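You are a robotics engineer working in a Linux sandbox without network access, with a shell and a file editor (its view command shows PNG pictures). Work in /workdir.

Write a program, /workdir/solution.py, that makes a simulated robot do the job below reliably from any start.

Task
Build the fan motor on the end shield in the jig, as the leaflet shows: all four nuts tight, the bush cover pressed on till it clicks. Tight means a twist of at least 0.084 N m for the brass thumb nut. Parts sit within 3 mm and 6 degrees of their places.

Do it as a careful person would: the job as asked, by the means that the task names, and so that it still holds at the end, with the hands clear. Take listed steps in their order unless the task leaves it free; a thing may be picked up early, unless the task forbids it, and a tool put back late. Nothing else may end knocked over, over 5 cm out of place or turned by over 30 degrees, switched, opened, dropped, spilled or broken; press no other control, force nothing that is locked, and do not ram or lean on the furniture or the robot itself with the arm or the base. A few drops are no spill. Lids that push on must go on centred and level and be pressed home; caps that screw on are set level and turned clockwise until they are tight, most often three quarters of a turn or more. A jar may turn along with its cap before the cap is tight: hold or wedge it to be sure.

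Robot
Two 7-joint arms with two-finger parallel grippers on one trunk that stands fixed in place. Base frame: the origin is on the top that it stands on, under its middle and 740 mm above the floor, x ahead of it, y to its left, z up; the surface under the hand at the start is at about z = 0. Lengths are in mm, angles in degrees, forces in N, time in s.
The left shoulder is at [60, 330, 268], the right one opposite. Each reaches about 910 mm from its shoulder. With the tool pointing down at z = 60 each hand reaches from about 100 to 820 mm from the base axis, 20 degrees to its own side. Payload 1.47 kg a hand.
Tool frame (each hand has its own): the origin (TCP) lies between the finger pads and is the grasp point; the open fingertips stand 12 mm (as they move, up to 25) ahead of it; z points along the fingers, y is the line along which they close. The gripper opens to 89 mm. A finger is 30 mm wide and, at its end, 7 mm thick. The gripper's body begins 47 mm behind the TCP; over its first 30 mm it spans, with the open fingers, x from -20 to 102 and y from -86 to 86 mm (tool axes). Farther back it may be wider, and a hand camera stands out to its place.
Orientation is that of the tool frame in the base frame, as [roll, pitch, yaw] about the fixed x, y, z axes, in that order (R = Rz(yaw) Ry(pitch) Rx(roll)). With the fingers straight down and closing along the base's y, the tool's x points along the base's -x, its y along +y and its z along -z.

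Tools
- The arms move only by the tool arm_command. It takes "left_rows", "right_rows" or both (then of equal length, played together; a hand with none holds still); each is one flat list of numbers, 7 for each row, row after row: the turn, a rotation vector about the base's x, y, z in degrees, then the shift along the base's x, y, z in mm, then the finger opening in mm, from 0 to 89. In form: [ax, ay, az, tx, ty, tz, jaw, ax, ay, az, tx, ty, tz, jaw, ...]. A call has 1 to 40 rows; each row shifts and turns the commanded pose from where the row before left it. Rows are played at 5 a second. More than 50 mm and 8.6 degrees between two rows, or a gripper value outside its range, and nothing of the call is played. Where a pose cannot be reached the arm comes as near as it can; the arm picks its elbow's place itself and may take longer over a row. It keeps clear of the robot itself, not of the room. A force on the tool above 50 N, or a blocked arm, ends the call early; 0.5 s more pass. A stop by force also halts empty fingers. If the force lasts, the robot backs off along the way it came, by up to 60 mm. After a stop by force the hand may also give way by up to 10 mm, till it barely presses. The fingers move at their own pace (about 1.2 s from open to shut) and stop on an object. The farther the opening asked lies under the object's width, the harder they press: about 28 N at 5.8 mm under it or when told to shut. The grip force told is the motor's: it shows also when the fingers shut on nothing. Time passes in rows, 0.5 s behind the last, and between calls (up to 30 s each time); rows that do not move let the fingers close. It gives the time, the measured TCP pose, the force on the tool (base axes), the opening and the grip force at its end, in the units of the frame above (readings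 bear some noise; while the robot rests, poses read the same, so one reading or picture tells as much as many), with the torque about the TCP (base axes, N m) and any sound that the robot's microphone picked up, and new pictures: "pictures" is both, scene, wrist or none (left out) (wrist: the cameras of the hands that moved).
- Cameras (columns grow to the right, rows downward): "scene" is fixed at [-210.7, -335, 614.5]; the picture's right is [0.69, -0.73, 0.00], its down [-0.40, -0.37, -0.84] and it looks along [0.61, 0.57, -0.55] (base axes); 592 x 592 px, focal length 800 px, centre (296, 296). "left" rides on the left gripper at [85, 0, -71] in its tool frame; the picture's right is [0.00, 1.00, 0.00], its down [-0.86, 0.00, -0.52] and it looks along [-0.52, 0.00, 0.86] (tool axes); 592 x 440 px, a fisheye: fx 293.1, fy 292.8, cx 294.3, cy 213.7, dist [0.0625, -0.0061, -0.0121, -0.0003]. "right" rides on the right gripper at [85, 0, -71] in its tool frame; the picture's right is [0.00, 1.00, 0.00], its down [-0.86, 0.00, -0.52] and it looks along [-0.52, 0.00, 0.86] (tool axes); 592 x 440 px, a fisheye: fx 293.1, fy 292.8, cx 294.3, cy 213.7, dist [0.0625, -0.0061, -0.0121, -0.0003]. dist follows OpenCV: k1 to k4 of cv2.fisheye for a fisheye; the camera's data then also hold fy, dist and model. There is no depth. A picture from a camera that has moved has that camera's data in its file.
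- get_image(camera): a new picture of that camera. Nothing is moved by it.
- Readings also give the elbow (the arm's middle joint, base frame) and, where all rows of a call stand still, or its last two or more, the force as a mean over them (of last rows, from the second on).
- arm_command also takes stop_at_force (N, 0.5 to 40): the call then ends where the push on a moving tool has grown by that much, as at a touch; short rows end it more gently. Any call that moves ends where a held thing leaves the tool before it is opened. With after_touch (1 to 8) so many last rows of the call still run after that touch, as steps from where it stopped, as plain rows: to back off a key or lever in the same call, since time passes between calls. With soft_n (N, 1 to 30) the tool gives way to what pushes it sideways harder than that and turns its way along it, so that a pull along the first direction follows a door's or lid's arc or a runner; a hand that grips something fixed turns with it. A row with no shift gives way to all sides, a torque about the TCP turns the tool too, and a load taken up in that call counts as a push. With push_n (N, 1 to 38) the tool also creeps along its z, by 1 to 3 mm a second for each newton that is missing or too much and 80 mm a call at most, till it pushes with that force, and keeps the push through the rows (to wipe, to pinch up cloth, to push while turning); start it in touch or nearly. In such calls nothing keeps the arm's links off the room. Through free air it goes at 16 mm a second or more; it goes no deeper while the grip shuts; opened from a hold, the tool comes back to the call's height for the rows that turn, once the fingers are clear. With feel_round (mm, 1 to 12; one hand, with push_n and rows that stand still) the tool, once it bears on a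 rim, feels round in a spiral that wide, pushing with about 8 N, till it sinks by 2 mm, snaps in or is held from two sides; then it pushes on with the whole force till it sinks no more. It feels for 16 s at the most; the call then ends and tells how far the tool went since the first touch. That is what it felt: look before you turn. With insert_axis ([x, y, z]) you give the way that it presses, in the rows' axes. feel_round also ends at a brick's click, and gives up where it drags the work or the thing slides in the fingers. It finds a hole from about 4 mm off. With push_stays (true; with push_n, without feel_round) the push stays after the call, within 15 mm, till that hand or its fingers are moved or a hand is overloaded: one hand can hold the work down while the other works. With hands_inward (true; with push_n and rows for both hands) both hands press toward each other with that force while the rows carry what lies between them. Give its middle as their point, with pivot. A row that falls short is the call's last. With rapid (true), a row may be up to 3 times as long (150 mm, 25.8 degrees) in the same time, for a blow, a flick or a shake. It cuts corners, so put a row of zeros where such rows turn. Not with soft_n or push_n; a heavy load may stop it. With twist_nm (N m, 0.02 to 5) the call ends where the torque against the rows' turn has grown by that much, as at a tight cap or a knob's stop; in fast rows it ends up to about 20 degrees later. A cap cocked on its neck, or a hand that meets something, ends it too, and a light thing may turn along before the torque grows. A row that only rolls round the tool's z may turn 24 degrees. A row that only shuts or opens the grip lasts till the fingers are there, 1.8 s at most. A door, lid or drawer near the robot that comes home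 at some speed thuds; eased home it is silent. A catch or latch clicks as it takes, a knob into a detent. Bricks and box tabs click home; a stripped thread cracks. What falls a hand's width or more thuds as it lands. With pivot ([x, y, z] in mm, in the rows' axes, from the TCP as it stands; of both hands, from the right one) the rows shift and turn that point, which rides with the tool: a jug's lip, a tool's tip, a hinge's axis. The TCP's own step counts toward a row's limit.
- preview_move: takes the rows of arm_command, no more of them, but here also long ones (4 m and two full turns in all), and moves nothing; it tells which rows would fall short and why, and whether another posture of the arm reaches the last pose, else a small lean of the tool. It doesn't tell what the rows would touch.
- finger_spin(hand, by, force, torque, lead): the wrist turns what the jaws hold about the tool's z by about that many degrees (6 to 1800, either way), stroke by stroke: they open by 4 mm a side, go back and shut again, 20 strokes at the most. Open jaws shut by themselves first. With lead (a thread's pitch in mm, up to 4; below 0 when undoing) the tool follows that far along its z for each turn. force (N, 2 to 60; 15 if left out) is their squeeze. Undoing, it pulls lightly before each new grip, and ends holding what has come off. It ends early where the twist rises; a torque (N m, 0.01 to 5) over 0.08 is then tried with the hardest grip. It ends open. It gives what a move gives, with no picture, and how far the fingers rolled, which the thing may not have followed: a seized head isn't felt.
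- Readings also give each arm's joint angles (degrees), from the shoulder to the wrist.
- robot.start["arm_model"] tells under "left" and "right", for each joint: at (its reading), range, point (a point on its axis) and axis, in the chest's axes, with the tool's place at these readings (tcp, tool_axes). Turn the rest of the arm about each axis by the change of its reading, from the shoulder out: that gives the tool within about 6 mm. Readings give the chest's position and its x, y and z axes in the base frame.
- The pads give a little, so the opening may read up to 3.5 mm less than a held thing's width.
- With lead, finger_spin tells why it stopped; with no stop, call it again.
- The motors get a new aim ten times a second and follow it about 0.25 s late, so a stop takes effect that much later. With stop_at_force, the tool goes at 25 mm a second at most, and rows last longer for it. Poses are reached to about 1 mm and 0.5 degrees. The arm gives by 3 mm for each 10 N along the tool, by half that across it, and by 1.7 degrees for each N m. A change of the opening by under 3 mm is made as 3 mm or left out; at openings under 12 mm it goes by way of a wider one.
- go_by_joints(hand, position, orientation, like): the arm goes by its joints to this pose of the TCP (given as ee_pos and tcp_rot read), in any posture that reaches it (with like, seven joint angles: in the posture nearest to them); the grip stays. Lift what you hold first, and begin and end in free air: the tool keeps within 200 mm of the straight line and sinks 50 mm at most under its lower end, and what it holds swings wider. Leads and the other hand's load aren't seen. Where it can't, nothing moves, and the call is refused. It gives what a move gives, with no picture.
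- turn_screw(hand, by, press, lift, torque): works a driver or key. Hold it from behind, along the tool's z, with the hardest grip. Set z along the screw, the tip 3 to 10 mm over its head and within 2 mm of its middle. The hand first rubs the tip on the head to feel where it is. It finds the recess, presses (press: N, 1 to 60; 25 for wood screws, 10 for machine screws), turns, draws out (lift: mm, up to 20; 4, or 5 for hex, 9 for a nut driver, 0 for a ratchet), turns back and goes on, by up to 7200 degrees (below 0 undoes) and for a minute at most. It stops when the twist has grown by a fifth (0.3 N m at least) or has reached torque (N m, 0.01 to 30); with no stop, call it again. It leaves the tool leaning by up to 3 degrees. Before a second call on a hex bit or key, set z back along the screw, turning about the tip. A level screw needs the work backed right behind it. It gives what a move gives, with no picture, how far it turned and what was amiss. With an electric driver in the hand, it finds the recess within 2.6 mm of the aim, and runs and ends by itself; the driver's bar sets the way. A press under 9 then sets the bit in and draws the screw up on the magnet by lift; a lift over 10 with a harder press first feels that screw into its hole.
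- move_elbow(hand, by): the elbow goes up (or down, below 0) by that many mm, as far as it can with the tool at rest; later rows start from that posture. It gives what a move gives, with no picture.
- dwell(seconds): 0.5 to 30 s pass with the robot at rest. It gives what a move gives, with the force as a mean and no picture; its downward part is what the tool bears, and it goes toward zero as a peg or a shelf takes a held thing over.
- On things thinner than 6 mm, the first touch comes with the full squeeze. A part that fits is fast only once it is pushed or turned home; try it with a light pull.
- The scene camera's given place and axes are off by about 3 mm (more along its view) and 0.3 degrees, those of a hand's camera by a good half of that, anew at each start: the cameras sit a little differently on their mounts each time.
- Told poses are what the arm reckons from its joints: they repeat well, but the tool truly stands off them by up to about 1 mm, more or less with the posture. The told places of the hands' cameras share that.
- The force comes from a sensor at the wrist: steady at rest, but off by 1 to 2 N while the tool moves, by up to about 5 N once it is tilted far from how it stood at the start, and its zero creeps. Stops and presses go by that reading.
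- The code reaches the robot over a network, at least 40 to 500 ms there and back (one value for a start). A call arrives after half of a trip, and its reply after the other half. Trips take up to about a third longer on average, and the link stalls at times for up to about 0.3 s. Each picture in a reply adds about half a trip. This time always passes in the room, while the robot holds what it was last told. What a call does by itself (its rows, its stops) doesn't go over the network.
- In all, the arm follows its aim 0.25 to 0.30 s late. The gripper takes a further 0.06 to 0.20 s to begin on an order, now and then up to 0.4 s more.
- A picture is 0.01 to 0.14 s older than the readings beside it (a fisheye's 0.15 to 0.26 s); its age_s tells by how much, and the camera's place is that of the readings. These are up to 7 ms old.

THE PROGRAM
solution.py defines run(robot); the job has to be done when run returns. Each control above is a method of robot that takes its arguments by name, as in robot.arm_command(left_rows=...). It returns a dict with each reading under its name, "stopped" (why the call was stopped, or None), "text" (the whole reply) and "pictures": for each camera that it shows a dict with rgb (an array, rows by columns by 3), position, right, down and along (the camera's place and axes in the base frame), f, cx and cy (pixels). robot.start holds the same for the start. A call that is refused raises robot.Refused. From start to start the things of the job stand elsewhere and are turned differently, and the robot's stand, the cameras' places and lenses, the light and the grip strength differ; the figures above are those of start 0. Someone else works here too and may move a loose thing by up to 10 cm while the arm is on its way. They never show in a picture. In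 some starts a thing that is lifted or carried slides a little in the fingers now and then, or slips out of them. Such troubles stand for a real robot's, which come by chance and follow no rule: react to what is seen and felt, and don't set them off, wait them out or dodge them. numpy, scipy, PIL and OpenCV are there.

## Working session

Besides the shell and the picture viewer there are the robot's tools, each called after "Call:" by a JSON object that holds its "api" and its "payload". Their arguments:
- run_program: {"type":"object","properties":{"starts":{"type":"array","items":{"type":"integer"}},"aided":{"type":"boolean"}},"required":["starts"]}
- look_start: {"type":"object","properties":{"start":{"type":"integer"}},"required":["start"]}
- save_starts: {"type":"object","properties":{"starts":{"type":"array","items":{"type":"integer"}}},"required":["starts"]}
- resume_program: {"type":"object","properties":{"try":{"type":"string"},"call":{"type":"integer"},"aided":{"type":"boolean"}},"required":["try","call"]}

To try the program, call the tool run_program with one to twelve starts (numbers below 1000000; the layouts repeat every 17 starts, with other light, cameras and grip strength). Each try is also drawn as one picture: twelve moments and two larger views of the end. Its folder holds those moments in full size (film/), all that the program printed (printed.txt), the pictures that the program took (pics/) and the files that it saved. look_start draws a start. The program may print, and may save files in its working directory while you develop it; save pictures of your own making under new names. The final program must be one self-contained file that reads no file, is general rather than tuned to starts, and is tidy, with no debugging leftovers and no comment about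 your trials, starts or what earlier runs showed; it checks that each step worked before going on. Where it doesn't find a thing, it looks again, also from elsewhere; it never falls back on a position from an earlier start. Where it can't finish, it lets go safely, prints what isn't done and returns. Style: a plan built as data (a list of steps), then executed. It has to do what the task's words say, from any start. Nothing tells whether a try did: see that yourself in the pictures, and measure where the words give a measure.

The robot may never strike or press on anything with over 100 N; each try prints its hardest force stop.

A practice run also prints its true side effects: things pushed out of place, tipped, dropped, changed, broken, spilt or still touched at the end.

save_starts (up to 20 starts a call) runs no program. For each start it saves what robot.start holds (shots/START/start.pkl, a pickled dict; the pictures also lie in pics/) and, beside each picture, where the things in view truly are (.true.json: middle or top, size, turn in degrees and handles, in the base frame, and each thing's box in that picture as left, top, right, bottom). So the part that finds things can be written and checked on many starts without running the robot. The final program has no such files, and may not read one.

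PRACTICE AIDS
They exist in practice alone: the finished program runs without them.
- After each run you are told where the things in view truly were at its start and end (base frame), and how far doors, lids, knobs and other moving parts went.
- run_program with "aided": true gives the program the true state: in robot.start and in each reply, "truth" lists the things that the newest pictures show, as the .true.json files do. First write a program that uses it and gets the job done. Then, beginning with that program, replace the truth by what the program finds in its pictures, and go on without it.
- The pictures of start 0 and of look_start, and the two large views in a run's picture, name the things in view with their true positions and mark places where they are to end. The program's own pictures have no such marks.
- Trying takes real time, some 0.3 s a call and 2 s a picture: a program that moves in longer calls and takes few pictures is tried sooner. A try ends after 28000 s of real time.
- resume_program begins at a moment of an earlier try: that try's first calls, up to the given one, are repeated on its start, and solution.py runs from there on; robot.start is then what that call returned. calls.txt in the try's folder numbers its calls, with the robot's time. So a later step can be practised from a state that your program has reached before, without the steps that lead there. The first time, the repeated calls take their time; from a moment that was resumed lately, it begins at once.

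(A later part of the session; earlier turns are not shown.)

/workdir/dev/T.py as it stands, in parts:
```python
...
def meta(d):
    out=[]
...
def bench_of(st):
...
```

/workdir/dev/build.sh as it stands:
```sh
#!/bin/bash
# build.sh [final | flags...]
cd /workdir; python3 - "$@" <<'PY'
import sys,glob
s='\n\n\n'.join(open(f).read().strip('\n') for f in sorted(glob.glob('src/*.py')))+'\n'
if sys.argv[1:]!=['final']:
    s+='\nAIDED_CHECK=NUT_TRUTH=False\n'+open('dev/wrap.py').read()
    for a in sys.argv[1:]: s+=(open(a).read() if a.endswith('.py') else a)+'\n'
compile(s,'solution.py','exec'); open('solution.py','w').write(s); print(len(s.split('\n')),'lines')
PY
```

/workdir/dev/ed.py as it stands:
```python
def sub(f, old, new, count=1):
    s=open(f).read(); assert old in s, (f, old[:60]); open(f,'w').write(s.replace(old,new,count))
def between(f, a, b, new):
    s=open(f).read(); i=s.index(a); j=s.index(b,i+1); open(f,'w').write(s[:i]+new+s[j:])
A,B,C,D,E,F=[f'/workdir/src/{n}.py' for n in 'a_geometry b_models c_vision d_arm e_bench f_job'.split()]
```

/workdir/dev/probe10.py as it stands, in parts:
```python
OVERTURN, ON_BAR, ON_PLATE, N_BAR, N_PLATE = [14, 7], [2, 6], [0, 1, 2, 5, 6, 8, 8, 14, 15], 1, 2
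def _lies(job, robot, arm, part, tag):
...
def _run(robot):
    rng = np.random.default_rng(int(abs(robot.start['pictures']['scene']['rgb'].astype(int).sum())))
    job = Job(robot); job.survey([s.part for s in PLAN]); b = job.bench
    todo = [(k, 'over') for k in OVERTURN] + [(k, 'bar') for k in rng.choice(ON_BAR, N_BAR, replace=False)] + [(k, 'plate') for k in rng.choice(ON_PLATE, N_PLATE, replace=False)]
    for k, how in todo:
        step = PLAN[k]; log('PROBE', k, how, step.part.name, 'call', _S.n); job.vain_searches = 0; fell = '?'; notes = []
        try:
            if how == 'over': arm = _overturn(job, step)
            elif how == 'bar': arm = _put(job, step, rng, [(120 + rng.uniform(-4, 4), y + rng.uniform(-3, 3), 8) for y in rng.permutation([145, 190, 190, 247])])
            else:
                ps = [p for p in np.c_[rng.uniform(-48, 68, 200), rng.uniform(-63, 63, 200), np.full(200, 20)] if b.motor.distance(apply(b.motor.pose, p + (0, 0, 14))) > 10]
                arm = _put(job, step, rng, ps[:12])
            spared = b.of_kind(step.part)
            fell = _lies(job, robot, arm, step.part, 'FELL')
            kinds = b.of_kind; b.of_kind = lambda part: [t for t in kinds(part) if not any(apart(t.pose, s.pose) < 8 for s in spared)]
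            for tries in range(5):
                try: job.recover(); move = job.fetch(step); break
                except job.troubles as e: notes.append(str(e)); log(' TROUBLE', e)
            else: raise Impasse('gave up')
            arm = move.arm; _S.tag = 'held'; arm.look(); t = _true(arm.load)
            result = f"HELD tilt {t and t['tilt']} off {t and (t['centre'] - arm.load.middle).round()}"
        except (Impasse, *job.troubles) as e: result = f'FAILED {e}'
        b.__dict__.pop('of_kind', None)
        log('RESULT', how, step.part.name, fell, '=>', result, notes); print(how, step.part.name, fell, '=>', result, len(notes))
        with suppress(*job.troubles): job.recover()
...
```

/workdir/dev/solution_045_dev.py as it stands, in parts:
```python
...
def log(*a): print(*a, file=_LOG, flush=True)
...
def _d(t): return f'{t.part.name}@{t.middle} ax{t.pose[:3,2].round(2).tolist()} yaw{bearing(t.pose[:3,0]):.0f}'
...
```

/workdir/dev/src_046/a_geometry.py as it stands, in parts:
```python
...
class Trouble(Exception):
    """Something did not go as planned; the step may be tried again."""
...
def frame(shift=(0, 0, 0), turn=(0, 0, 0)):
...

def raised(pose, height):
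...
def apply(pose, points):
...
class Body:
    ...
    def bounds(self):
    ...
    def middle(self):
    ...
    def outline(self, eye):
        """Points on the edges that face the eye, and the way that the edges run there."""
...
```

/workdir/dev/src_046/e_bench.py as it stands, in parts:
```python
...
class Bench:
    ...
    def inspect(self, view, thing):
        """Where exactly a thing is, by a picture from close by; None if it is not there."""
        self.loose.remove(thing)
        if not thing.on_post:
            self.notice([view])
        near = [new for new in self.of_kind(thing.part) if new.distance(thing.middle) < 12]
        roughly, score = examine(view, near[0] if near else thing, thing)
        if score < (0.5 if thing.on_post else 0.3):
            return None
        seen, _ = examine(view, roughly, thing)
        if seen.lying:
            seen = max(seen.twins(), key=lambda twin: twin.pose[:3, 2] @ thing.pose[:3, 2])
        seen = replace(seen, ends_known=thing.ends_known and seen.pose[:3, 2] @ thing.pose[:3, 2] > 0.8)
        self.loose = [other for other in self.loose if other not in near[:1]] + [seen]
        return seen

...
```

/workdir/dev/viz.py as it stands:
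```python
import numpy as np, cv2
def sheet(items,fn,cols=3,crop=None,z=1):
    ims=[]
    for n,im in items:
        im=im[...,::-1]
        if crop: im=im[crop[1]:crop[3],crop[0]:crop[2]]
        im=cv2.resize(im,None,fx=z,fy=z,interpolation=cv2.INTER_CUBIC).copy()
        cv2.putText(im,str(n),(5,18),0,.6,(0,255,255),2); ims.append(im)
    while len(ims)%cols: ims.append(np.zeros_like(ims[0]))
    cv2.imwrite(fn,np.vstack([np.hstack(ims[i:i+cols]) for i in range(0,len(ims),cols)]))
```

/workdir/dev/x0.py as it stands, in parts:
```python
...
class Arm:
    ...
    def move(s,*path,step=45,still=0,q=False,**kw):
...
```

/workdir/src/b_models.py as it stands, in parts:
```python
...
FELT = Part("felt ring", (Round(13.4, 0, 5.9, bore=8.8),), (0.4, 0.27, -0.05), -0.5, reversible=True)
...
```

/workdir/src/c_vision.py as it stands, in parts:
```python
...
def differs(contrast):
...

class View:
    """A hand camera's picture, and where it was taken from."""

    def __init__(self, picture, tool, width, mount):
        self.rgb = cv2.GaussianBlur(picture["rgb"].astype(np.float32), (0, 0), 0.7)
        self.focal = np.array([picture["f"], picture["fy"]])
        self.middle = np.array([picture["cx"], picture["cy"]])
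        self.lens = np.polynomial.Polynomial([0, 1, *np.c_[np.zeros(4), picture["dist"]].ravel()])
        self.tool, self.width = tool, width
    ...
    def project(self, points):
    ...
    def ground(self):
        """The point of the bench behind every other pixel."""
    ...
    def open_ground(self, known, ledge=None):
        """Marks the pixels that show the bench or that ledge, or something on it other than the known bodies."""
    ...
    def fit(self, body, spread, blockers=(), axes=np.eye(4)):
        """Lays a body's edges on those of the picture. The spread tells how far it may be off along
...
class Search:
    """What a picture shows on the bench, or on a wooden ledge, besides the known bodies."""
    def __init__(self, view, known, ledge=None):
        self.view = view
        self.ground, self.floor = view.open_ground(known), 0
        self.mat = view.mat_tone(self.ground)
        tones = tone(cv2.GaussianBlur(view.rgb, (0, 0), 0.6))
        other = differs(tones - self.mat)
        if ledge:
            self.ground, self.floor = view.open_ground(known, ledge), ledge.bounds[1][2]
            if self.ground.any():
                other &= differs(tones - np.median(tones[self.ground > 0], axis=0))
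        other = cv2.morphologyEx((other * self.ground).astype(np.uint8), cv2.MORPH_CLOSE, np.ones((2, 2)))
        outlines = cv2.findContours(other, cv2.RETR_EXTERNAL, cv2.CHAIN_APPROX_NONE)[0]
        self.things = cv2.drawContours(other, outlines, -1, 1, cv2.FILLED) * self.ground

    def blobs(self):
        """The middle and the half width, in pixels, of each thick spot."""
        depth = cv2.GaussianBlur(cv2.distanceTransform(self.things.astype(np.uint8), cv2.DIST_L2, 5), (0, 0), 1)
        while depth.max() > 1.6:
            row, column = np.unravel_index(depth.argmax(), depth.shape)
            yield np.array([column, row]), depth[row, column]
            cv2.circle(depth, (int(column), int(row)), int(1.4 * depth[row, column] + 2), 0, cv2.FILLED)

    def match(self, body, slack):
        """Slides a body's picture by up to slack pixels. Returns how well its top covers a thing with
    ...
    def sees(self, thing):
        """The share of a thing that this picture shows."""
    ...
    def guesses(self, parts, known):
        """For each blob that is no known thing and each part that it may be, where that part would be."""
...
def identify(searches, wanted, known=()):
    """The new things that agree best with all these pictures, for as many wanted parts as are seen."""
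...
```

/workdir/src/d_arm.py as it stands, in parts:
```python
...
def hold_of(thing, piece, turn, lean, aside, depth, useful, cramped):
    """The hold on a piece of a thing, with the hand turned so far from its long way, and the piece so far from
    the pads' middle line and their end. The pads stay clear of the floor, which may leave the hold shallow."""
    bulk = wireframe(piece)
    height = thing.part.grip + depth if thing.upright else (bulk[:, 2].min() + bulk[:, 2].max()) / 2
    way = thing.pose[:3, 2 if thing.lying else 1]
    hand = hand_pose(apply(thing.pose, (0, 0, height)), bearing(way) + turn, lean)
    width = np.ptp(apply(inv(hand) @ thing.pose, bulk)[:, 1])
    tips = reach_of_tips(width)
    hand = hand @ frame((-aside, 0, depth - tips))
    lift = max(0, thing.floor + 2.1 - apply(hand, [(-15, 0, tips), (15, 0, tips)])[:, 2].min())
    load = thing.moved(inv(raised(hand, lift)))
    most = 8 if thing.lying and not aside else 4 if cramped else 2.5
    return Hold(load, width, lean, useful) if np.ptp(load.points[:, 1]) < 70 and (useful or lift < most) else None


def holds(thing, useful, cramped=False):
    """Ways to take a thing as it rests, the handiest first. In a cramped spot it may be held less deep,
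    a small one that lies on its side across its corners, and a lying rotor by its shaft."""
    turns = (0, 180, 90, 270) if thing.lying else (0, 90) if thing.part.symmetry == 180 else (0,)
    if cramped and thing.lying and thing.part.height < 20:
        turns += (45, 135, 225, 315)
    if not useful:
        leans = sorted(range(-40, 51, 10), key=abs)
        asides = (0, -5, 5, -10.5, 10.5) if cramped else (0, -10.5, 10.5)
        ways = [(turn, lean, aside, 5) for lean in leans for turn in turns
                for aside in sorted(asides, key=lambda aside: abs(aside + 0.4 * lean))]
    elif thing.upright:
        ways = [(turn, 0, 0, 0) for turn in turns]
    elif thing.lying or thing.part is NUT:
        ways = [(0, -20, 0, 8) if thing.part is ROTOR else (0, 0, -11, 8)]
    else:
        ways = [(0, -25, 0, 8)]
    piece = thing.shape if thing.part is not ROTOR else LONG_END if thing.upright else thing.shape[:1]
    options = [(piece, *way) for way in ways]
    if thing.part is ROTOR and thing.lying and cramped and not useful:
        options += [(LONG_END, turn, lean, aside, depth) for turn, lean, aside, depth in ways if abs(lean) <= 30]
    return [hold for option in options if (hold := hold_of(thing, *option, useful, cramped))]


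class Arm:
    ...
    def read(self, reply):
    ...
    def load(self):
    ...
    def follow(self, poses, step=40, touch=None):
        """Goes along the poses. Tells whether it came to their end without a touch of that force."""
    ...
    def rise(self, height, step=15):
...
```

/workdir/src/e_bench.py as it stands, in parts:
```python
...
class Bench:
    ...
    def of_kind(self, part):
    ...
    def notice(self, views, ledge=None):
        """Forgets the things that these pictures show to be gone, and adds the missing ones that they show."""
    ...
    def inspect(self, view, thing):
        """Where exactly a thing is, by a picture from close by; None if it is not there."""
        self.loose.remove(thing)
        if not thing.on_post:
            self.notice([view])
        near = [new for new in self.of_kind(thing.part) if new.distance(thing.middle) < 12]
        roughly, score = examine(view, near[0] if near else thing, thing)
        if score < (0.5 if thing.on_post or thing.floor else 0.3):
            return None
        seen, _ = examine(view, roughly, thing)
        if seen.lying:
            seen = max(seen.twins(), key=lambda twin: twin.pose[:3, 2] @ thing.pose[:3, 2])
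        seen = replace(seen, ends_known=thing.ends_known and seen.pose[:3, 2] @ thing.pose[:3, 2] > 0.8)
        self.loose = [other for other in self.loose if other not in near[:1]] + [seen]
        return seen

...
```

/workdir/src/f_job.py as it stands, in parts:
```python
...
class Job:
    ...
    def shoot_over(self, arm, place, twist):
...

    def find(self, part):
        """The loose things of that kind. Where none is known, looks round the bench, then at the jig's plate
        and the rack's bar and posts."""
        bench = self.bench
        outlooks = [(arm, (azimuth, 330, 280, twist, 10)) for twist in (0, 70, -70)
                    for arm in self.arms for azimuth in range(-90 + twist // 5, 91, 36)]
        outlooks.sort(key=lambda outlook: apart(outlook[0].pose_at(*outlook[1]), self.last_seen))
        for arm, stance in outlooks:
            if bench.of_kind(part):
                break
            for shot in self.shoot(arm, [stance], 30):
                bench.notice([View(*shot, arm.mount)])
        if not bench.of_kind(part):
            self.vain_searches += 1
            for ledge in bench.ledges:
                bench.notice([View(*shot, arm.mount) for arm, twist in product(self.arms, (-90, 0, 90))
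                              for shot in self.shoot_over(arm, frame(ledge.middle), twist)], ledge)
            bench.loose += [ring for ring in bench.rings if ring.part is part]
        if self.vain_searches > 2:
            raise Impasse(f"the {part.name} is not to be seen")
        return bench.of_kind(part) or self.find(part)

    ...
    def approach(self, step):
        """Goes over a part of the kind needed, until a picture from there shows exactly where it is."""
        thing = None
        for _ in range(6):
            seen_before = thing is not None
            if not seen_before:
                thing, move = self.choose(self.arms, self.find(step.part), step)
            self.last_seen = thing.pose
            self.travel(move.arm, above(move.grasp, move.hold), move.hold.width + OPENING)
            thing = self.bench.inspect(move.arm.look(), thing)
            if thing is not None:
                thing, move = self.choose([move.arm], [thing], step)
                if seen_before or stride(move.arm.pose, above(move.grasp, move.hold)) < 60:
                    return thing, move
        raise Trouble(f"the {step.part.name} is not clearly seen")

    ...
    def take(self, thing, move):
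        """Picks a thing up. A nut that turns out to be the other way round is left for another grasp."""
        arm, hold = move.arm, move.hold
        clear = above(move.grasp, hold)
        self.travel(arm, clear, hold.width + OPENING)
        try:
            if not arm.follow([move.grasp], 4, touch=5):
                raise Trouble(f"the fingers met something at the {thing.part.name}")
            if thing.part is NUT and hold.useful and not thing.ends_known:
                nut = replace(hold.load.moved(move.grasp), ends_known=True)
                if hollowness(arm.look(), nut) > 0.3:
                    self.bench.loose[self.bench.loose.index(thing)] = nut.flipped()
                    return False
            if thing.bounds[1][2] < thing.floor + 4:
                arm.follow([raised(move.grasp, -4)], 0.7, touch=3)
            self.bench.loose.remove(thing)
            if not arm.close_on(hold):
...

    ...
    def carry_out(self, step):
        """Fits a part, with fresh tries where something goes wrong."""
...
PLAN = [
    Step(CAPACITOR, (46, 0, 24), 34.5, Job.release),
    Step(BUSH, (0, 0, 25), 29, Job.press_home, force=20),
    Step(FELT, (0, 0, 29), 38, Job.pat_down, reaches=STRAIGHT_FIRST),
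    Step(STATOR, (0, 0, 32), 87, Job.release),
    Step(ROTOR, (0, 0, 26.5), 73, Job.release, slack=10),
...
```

```bash
cd /workdir/dev; cat > t61.py <<'E'
exec(open('/workdir/dev/T.py').read())
out={}
for s,lo,hi in ((5,101,757),(6,258,940),(1,193,483)):
    d=f'/workdir/runs/047_start{s}'
    want={m['md5']:m for m in meta(d) if m['kind']=='shot' and m['tag']=='find' and lo<m['n']<hi and abs(m['tool'][2,3]-175)<3}
    S=[]
    for f in sorted(glob.glob(d+'/pics/*.png')):
        if not lo-5<int(os.path.basename(f).split('_')[0])<hi+200: continue
        im=np.ascontiguousarray(cv2.imread(f)[...,::-1]); h=hashlib.md5(im.tobytes()).hexdigest()
        if h in want: m=want.pop(h); m['cam']['rgb']=im; S.append(m)
    out[s]=S; print(s,len(S),len(want))
pickle.dump(out,open('/tmp/bar.pkl','wb'))
E
python3 t61.py; cat > t62.py <<'E'
exec(open('/workdir/dev/T.py').read())
items=[]
for s,S in pickle.load(open('/tmp/bar.pkl','rb')).items():
    b=bench_of(S[0]['state']); L=b.ledges[1]; J=b.motor.pose
    S=[m for m in S if norm(m['tool'][:2,3]-L.middle[:2])<110][:4]; ses=[]
    for m in S:
        v=View(m['cam'],m['tool'],m['w'],m['mount'])
        se=Search(v,[*b.room,b.motor,*b.rings],L); ses.append(se)
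        print(s,m['n'],[(apply(inv(J),t.middle).round(),round(sh,2),round(float(se.match(t,3)[0]),2),se.match(t,3)[2].round(2),round(float(se.sees(t)),2)) for t,sh in se.guesses([FELT],())])
        im=m['cam']['rgb'].copy(); im[se.ground==0]//=2; im[se.things>0]=im[se.things>0]*.6+np.array((255,0,255))*.4
        u=v.project(L.middle); k=2.2
        items.append((f'{s} {m["n"]}',cv2.warpAffine(im,np.array([[k,0,175-k*u[0]],[0,k,175-k*u[1]]]),(350,350))))
    print('  =>',[apply(inv(J),t.middle).round() for t in identify(ses,[FELT],[t for t in b.loose if t.part is not FELT])])
sheet(items,'/workdir/dev/a.png',4)
E
python3 t62.py
```

```text
5 35 0
6 35 0
1 12 0
5 328 []
5 332 []
5 336 []
5 535 []
  => []
6 491 []
6 495 []
6 499 []
6 509 []
  => []
1 431 [(array([119., 145.,  11.]), np.float64(0.93), 0.71, array([ 0.48,  0.31, -0.01], dtype=float32), 0.78), (array([108., 148.,  21.]), np.float64(0.44), 0.27, array([ 0.51,  0.3 , -0.01], dtype=float32), 0.89)]
1 435 [(array([119., 144.,  11.]), np.float64(0.83), 0.86, array([0.41, 0.29, 0.  ], dtype=float32), 0.74), (array([123., 146.,  21.]), np.float64(0.43), 0.57, array([ 0.35,  0.29, -0.  ], dtype=float32), 0.93)]
1 439 []
1 448 [(array([118., 145.,  11.]), np.float64(0.88), 0.83, array([ 0.19,  0.28, -0.02], dtype=float32), 0.81), (array([123., 141.,  21.]), np.float64(0.3), 0.45, array([ 0.15,  0.29, -0.  ], dtype=float32), 0.75)]
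  => [array([118., 145.,  11.])]
```

View /workdir/dev/a.png

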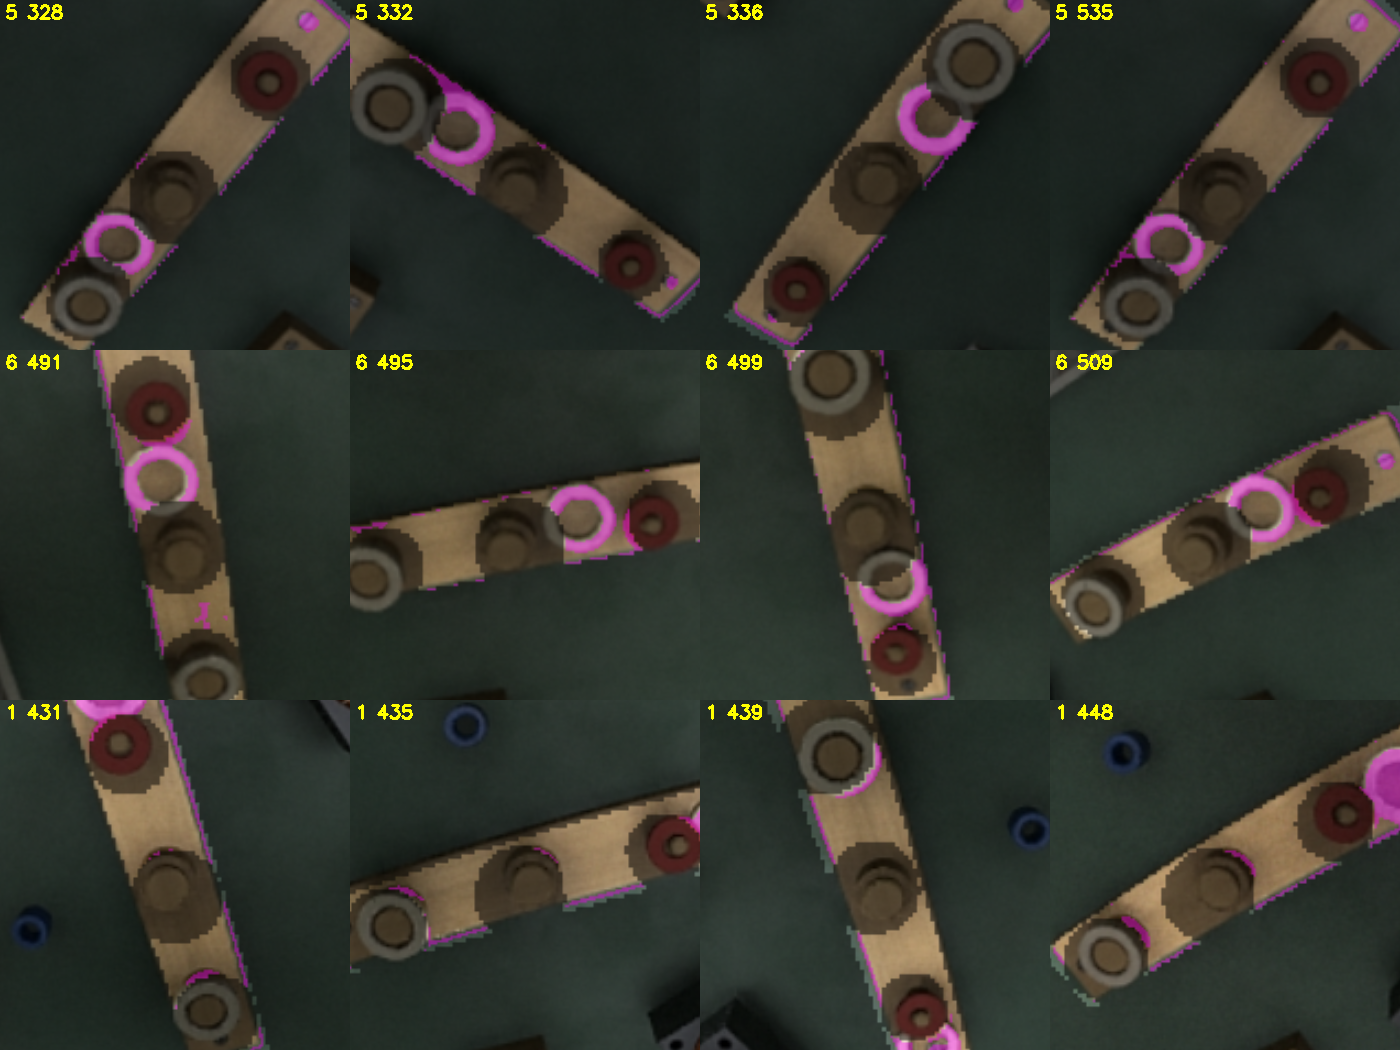

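```bash
cd /workdir; cat > /tmp/e3.py <<'E'
exec(open('/workdir/dev/ed.py').read())
between(C,'''        other = differs(tones - self.mat)''','''    def blobs(self):''','''        self.things = filled(differs(tones - self.mat) * self.ground) * self.ground
        if ledge:
            self.ground, self.floor = view.open_ground(known, ledge), ledge.bounds[1][2]
            wood = np.median(tones[self.ground > 0], axis=0) if self.ground.any() else self.mat
            other = differs(tones - self.mat) * differs(tones - wood) * self.ground
            self.things = filled(cv2.morphologyEx(other, cv2.MORPH_OPEN, np.ones((3, 3))), cv2.convexHull) * self.ground

''')
sub(C,'''class View:''','''def filled(mask, outline=np.array):
    """A mask with the outlines of its patches filled in."""
    mask = cv2.morphologyEx(mask.astype(np.uint8), cv2.MORPH_CLOSE, np.ones((2, 2)))
    for patch in cv2.findContours(mask, cv2.RETR_EXTERNAL, cv2.CHAIN_APPROX_NONE)[0]:
        cv2.drawContours(mask, [outline(patch)], -1, 1, cv2.FILLED)
    return mask


class View:''')
sub(E,"if score < (0.5 if thing.on_post or thing.floor else 0.3):","if score < (0.5 if thing.on_post else 0.3):")
sub(D,"most = 8 if thing.lying and not aside else 4 if cramped else 2.5","most = 8.3 if thing.lying and not aside else 4.3 if cramped else 2.8")
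sub(D,'''a small one that lies on its side across its corners, and a lying rotor by its shaft."""
''','''a small one that lies on its side across its corners, and a lying rotor by its shaft. On a ledge
    a thing may lean, so it is only shifted from there."""
    if useful and thing.floor:
        return []
''')
sub(F,'''                arm.follow([raised(move.grasp, -4)], 0.7, touch=3)
''','''                arm.follow([raised(move.grasp, -3)], 0.7, touch=3)
                arm.rise(1.2)
''')
sub(F,'''            for ledge in bench.ledges:
                bench.notice([View(*shot, arm.mount) for arm, twist in product(self.arms, (-90, 0, 90))
                              for shot in self.shoot_over(arm, frame(ledge.middle), twist)], ledge)
''','''            self.search_ledges()
''')
sub(F,'''    def find(self, part):
        """The loose things of that kind. Where none is known, looks round the bench, then at the jig's plate
        and the rack's bar and posts."""''','''    def search_ledges(self):
        """Looks for dropped parts on the jig's plate and the rack's bar."""
        for ledge in self.bench.ledges:
            self.bench.notice([View(*shot, arm.mount) for arm, twist in product(self.arms, (-90, 0, 90))
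                               for shot in self.shoot_over(arm, frame(ledge.middle), twist)], ledge)

    def find(self, part):
        """The loose things of that kind. Where none is known, looks round the bench, the ledges and the posts."""''')
sub(F,'''        raise Trouble(f"the {step.part.name} is not clearly seen")''','''        self.search_ledges()
        raise Trouble(f"the {step.part.name} is not clearly seen")''')
E
python3 /tmp/e3.py; awk 'length>120' src/*.py; cd dev; python3 t62.py; python3 t59.py
```

```text
5 328 []
5 332 [(array([124., 251.,  11.]), np.float64(0.76), 0.8, array([ 0.17,  0.3 , -0.04], dtype=float32), 0.74), (array([126., 252.,  21.]), np.float64(0.32), 0.44, array([ 0.11,  0.3 , -0.05], dtype=float32), 0.7)]
5 336 [(array([123., 251.,  11.]), np.float64(0.74), 0.91, array([ 0.25,  0.3 , -0.04], dtype=float32), 0.66), (array([124., 246.,  21.]), np.float64(0.2), 0.57, array([ 0.29,  0.28, -0.03], dtype=float32), 0.89)]
5 535 [(array([124., 251.,  11.]), np.float64(0.88), 0.71, array([ 0.26,  0.29, -0.04], dtype=float32), 0.77), (array([134., 244.,  21.]), np.float64(0.25), 0.85, array([ 0.1 ,  0.31, -0.06], dtype=float32), 0.86)]
  => [array([123., 251.,  11.])]
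6 491 [(array([123., 193.,  11.]), np.float64(0.83), 0.8, array([ 0.32,  0.3 , -0.04], dtype=float32), 0.85), (array([108., 186.,  21.]), np.float64(0.59), -0.1, array([ 0.41,  0.29, -0.02], dtype=float32), 0.85)]
6 495 [(array([123., 193.,  11.]), np.float64(0.81), 0.93, array([ 0.22,  0.3 , -0.04], dtype=float32), 0.78), (array([127., 193.,  21.]), np.float64(0.36), 0.61, array([ 0.1 ,  0.32, -0.06], dtype=float32), 0.79)]
6 499 [(array([123., 193.,  11.]), np.float64(0.92), 0.87, array([ 0.29,  0.29, -0.04], dtype=float32), 0.61), (array([129., 193.,  21.]), np.float64(0.32), 0.93, array([ 0.32,  0.28, -0.03], dtype=float32), 0.71)]
6 509 [(array([123., 194.,  11.]), np.float64(0.88), 0.81, array([ 0.28,  0.32, -0.04], dtype=float32), 0.82), (array([124., 191.,  21.]), np.float64(0.34), 0.68, array([ 0.19,  0.32, -0.07], dtype=float32), 0.93)]
  => [array([123., 193.,  11.])]
1 431 [(array([119., 145.,  11.]), np.float64(0.93), 0.81, array([ 0.48,  0.31, -0.01], dtype=float32), 0.78), (array([114., 142.,  21.]), np.float64(0.32), 0.27, array([ 0.44,  0.31, -0.02], dtype=float32), 0.9)]
1 435 [(array([119., 144.,  11.]), np.float64(0.83), 0.93, array([0.41, 0.3 , 0.  ], dtype=float32), 0.74), (array([124., 147.,  21.]), np.float64(0.43), 0.53, array([ 0.27,  0.35, -0.02], dtype=float32), 0.68)]
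1 439 []
1 448 [(array([118., 145.,  11.]), np.float64(0.88), 0.96, array([ 0.17,  0.28, -0.02], dtype=float32), 0.81), (array([126., 143.,  21.]), np.float64(0.29), 0.45, array([0.22, 0.28, 0.  ], dtype=float32), 0.85)]
  => [array([118., 145.,  11.])]
0 531 [339. 505. 280.] [('felt ring', array([114. , 190.4,  10.9]), np.float64(8.0))]
0 536 [312. 542. 280.] [('felt ring', array([115.2, 189.9,  10.9]), np.float64(8.0))]
0 740 [313. 542. 280.] [('felt ring', array([115.4, 189.7,  10.9]), np.float64(8.0))]
0 34 [329. 255. 175.] []
10 508 [374. 228. 280.] [('washer', array([120.2, 146.2,   9.5]), np.float64(8.0))]
10 513 [389. 353. 280.] [('washer', array([120.1, 146.2,   9.5]), np.float64(8.0))]
10 523 [374. 432. 280.] []
10 35 [246. 121. 175.] []
11 34 [326. 190. 175.] []
```

```bash
cd /workdir; python3 - <<'E'
s=open('dev/probe10.py').read()
s=s.replace("OVERTURN, ON_BAR, ON_PLATE, N_BAR, N_PLATE = [14, 7], [2, 6], [0, 1, 2, 5, 6, 8, 8, 14, 15], 1, 2","OVERTURN, ON_BAR, ON_PLATE, N_BAR, N_PLATE = [], [2, 6], [0, 1, 2, 6, 8, 14], 2, 2")
s=s.replace("    for k, how in todo:\n","    with suppress(*job.troubles): job.carry_out(PLAN[1])\n    for k, how in todo:\n")
s=s.replace("            kinds = b.of_kind;","            job.search_ledges(); log(' LEDGE', *[_d(t) for t in b.loose if t.floor])\n            if not [t for t in b.of_kind(step.part) if t.floor]: notes.append('not on ledge'); job.vain_searches = 2\n            kinds = b.of_kind;")
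s=s.replace("        except (Impasse, *job.troubles) as e: result","""            if (k, how) == (2, 'bar'):
                job.fetch = lambda step: move
                try: job.fit(step)
                finally: del job.fetch
                result += ' FITTED ' + _lies(job, robot, arm, FELT, 'END')
        except (Impasse, *job.troubles) as e: result""")
s=s.replace("for tries in range(5)","for tries in range(3)")
open('dev/probe11.py','w').write(s)
E
dev/build.sh dev/probe11.py; cd dev; (python3 dry.py 9 & python3 dry.py 7; wait) | cut -c1-400
```

```text
1877 lines
L7 homes 59 -45 | front l SHIFT [-24, 170, 32, 14, -10]>[46, 293, 32, 0, -10] | nut l SHIFT [-75, 564, 29, 86, -10]>[-74, 528, 29, 45, -10] | cover l SHIFT [-56, 173, 32, 6, -10]>[-66, 283, 32, 0, -10] | cpu 9 rows 915 hops 139
L9 homes 45 -59 | felt  l SHIFT [-6, 371, 44, 36, 0]>[-26, 290, 26, 0, 0] | stato l SHIFT [-65, 182, 35, 18, -10]>[-66, 283, 35, 0, -10] | rotor l SHIFT [-8, 328, 35, -29, 0]>[-31, 268, 35, -115, 0] | rotor l use [-32, 266, 31, -114, -20]>[8, 472, 31, -62, 70] | cpu 13 rows 979 hops 139
```

```bash
cd /workdir; ls; ls dev | head -100; wc -l src/*.py; cat dev/build.sh; cat dev/probe11.py
```

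```text
dev
pics
runs
shots
solution.py
src
start0
T.py
a.png
b.png
base.py
build.sh
c.png
cal.pkl
calL0.pkl
dry.py
e1.py
e10.py
e11.py
e2.py
e3.py
e4.py
e5.py
e6.py
e7.py
e8.py
e9.py
ed.py
kin.py
leaf0.png
leaf1.png
leaf2.png
lg.sh
lib0.py
lib1.py
lib2.py
m1.py
m2.py
m3.py
m4.py
n1.pkl
n2.pkl
o1.txt
o2.txt
peek.py
plan.py
probe1.py
probe10.py
probe11.py
probe2.py
probe3.py
probe4.py
probe5.py
probe6.py
probe7.py
probe8.py
probe9.py
retight.py
rnd.py
sc0.png
sc1.png
sc2.png
show.sh
slips.py
solution_024.py
solution_027.py
solution_030.py
solution_034.py
solution_045_dev.py
src_015
src_017
src_020
src_022
src_024
src_026
src_027
src_030
src_034
src_045
src_046
t1.py
t10.py
t11.py
t12.py
t13.py
t14.py
t15.py
t16.py
t17.py
t18.py
t19.py
t2.py
t20.py
t21.py
t22.py
t23.py
t24.py
t25.py
t26.py
t27.py
t28.py
t29.py
t3.py
t30.py
t31.py
t32.py
t33.py
  226 src/a_geometry.py
  133 src/b_models.py
  379 src/c_vision.py
  296 src/d_arm.py
  206 src/e_bench.py
  448 src/f_job.py
 1688 total
#!/bin/bash
# build.sh [final | flags...]
cd /workdir; python3 - "$@" <<'PY'
import sys,glob
s='\n\n\n'.join(open(f).read().strip('\n') for f in sorted(glob.glob('src/*.py')))+'\n'
if sys.argv[1:]!=['final']:
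    s+='\nAIDED_CHECK=NUT_TRUTH=False\n'+open('dev/wrap.py').read()
    for a in sys.argv[1:]: s+=(open(a).read() if a.endswith('.py') else a)+'\n'
compile(s,'solution.py','exec'); open('solution.py','w').write(s); print(len(s.split('\n')),'lines')
PY
OVERTURN, ON_BAR, ON_PLATE, N_BAR, N_PLATE = [], [2, 6], [0, 1, 2, 6, 8, 14], 2, 2
def _lies(job, robot, arm, part, tag):
    seen = {}
    for c in (arm.name, 'scene'):
        for t in robot.r.get_image(camera=c).get('truth') or []:
            if _N.get(t['name']) is part: seen[tuple(t['centre'])] = t
    out = [f"jig{apply(inv(job.bench.motor.pose), t['centre']).round()} tilt {t['tilt']}" for t in seen.values()
           if not any(norm(o.middle - t['centre']) < 8 for o in job.bench.of_kind(part))]
    log(' ' + tag, part.name, *out); return ' '.join(out)
def _overturn(job, step):
    b = job.bench; thing, move = job.approach(step)
    hold = hold_of(thing, thing.shape, 0, -45, 8 if step.part is COVER else 0, 8, True, False)
    for arm in job.arms:
        for grasp in b.grasps(arm, thing, hold, 3):
            for release in islice(b.settings(arm, hold, thing.flipped()), 3):
                m = Move(arm, hold, grasp, release)
                if b.connects(thing, m) and job.can_go(arm, 70, above(grasp, hold), grasp) and job.can_go(arm, 70, raised(release, 60), release):
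                    job.take(thing, m)
                    st = arm.stance(release); st[4] = 80; st[2] += 22
                    job.travel(arm, raised(release, 40)); arm.follow([arm.pose_at(*st)], 10, touch=4)
                    arm.let_go(12); arm.rise(45, 8); job.last_seen = release
                    return arm
    raise Trouble('probe cannot overturn')
def _put(job, step, rng, spots):
    b = job.bench; move = job.fetch(step); arm = move.arm; hold = arm.hold; J = b.motor.pose
    for spot in spots:
        for facing in rng.permutation(np.arange(0, 360, 30)):
            for up in (4, 15, 30):
                pose = raised(hold.bringing(apply(J, spot), facing, 0), up)
                if arm.reaches(pose, 3) and b.admits(arm, pose, hold.width + 8, 2) and b.is_clear([hold.load.moved(pose)], 1) and exists(b.routes(arm, arm.pose, raised(pose, 100), arm.width, hold)) and job.can_go(arm, 60, raised(pose, 100), pose):
                    job.travel(arm, raised(pose, 100)); arm.follow([pose], 6, touch=4)
                    if step.part is NUT and rng.random() < .7:
                        arm.hold = None; arm.jaw = hold.width + 8
                        arm.play([pose @ frame((0, 3 * k, 0)) for k in (0, 0, 0, 1, 2, 3)])
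                    else: arm.let_go(8)
                    arm.rise(100, 10); job.last_seen = pose
                    return arm
    raise Trouble('probe cannot put')
def _run(robot):
    rng = np.random.default_rng(int(abs(robot.start['pictures']['scene']['rgb'].astype(int).sum())))
    job = Job(robot); job.survey([s.part for s in PLAN]); b = job.bench
    todo = [(k, 'over') for k in OVERTURN] + [(k, 'bar') for k in rng.choice(ON_BAR, N_BAR, replace=False)] + [(k, 'plate') for k in rng.choice(ON_PLATE, N_PLATE, replace=False)]
    with suppress(*job.troubles): job.carry_out(PLAN[1])
    for k, how in todo:
        step = PLAN[k]; log('PROBE', k, how, step.part.name, 'call', _S.n); job.vain_searches = 0; fell = '?'; notes = []
        try:
            if how == 'over': arm = _overturn(job, step)
            elif how == 'bar': arm = _put(job, step, rng, [(120 + rng.uniform(-4, 4), y + rng.uniform(-3, 3), 8) for y in rng.permutation([145, 190, 190, 247])])
            else:
                ps = [p for p in np.c_[rng.uniform(-48, 68, 200), rng.uniform(-63, 63, 200), np.full(200, 20)] if b.motor.distance(apply(b.motor.pose, p + (0, 0, 14))) > 10]
                arm = _put(job, step, rng, ps[:12])
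            spared = b.of_kind(step.part)
            fell = _lies(job, robot, arm, step.part, 'FELL')
            job.search_ledges(); log(' LEDGE', *[_d(t) for t in b.loose if t.floor])
            if not [t for t in b.of_kind(step.part) if t.floor]: notes.append('not on ledge'); job.vain_searches = 2
            kinds = b.of_kind; b.of_kind = lambda part: [t for t in kinds(part) if not any(apart(t.pose, s.pose) < 8 for s in spared)]
            for tries in range(3):
                try: job.recover(); move = job.fetch(step); break
                except job.troubles as e: notes.append(str(e)); log(' TROUBLE', e)
            else: raise Impasse('gave up')
            arm = move.arm; _S.tag = 'held'; arm.look(); t = _true(arm.load)
            result = f"HELD tilt {t and t['tilt']} off {t and (t['centre'] - arm.load.middle).round()}"
            if (k, how) == (2, 'bar'):
                job.fetch = lambda step: move
                try: job.fit(step)
                finally: del job.fetch
                result += ' FITTED ' + _lies(job, robot, arm, FELT, 'END')
        except (Impasse, *job.troubles) as e: result = f'FAILED {e}'
        b.__dict__.pop('of_kind', None)
        log('RESULT', how, step.part.name, fell, '=>', result, notes); print(how, step.part.name, fell, '=>', result, len(notes))
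        with suppress(*job.troubles): job.recover()
_wrapped = run
def run(robot):
    _wrapped(robot)
    raise SystemError('end of probe')
```

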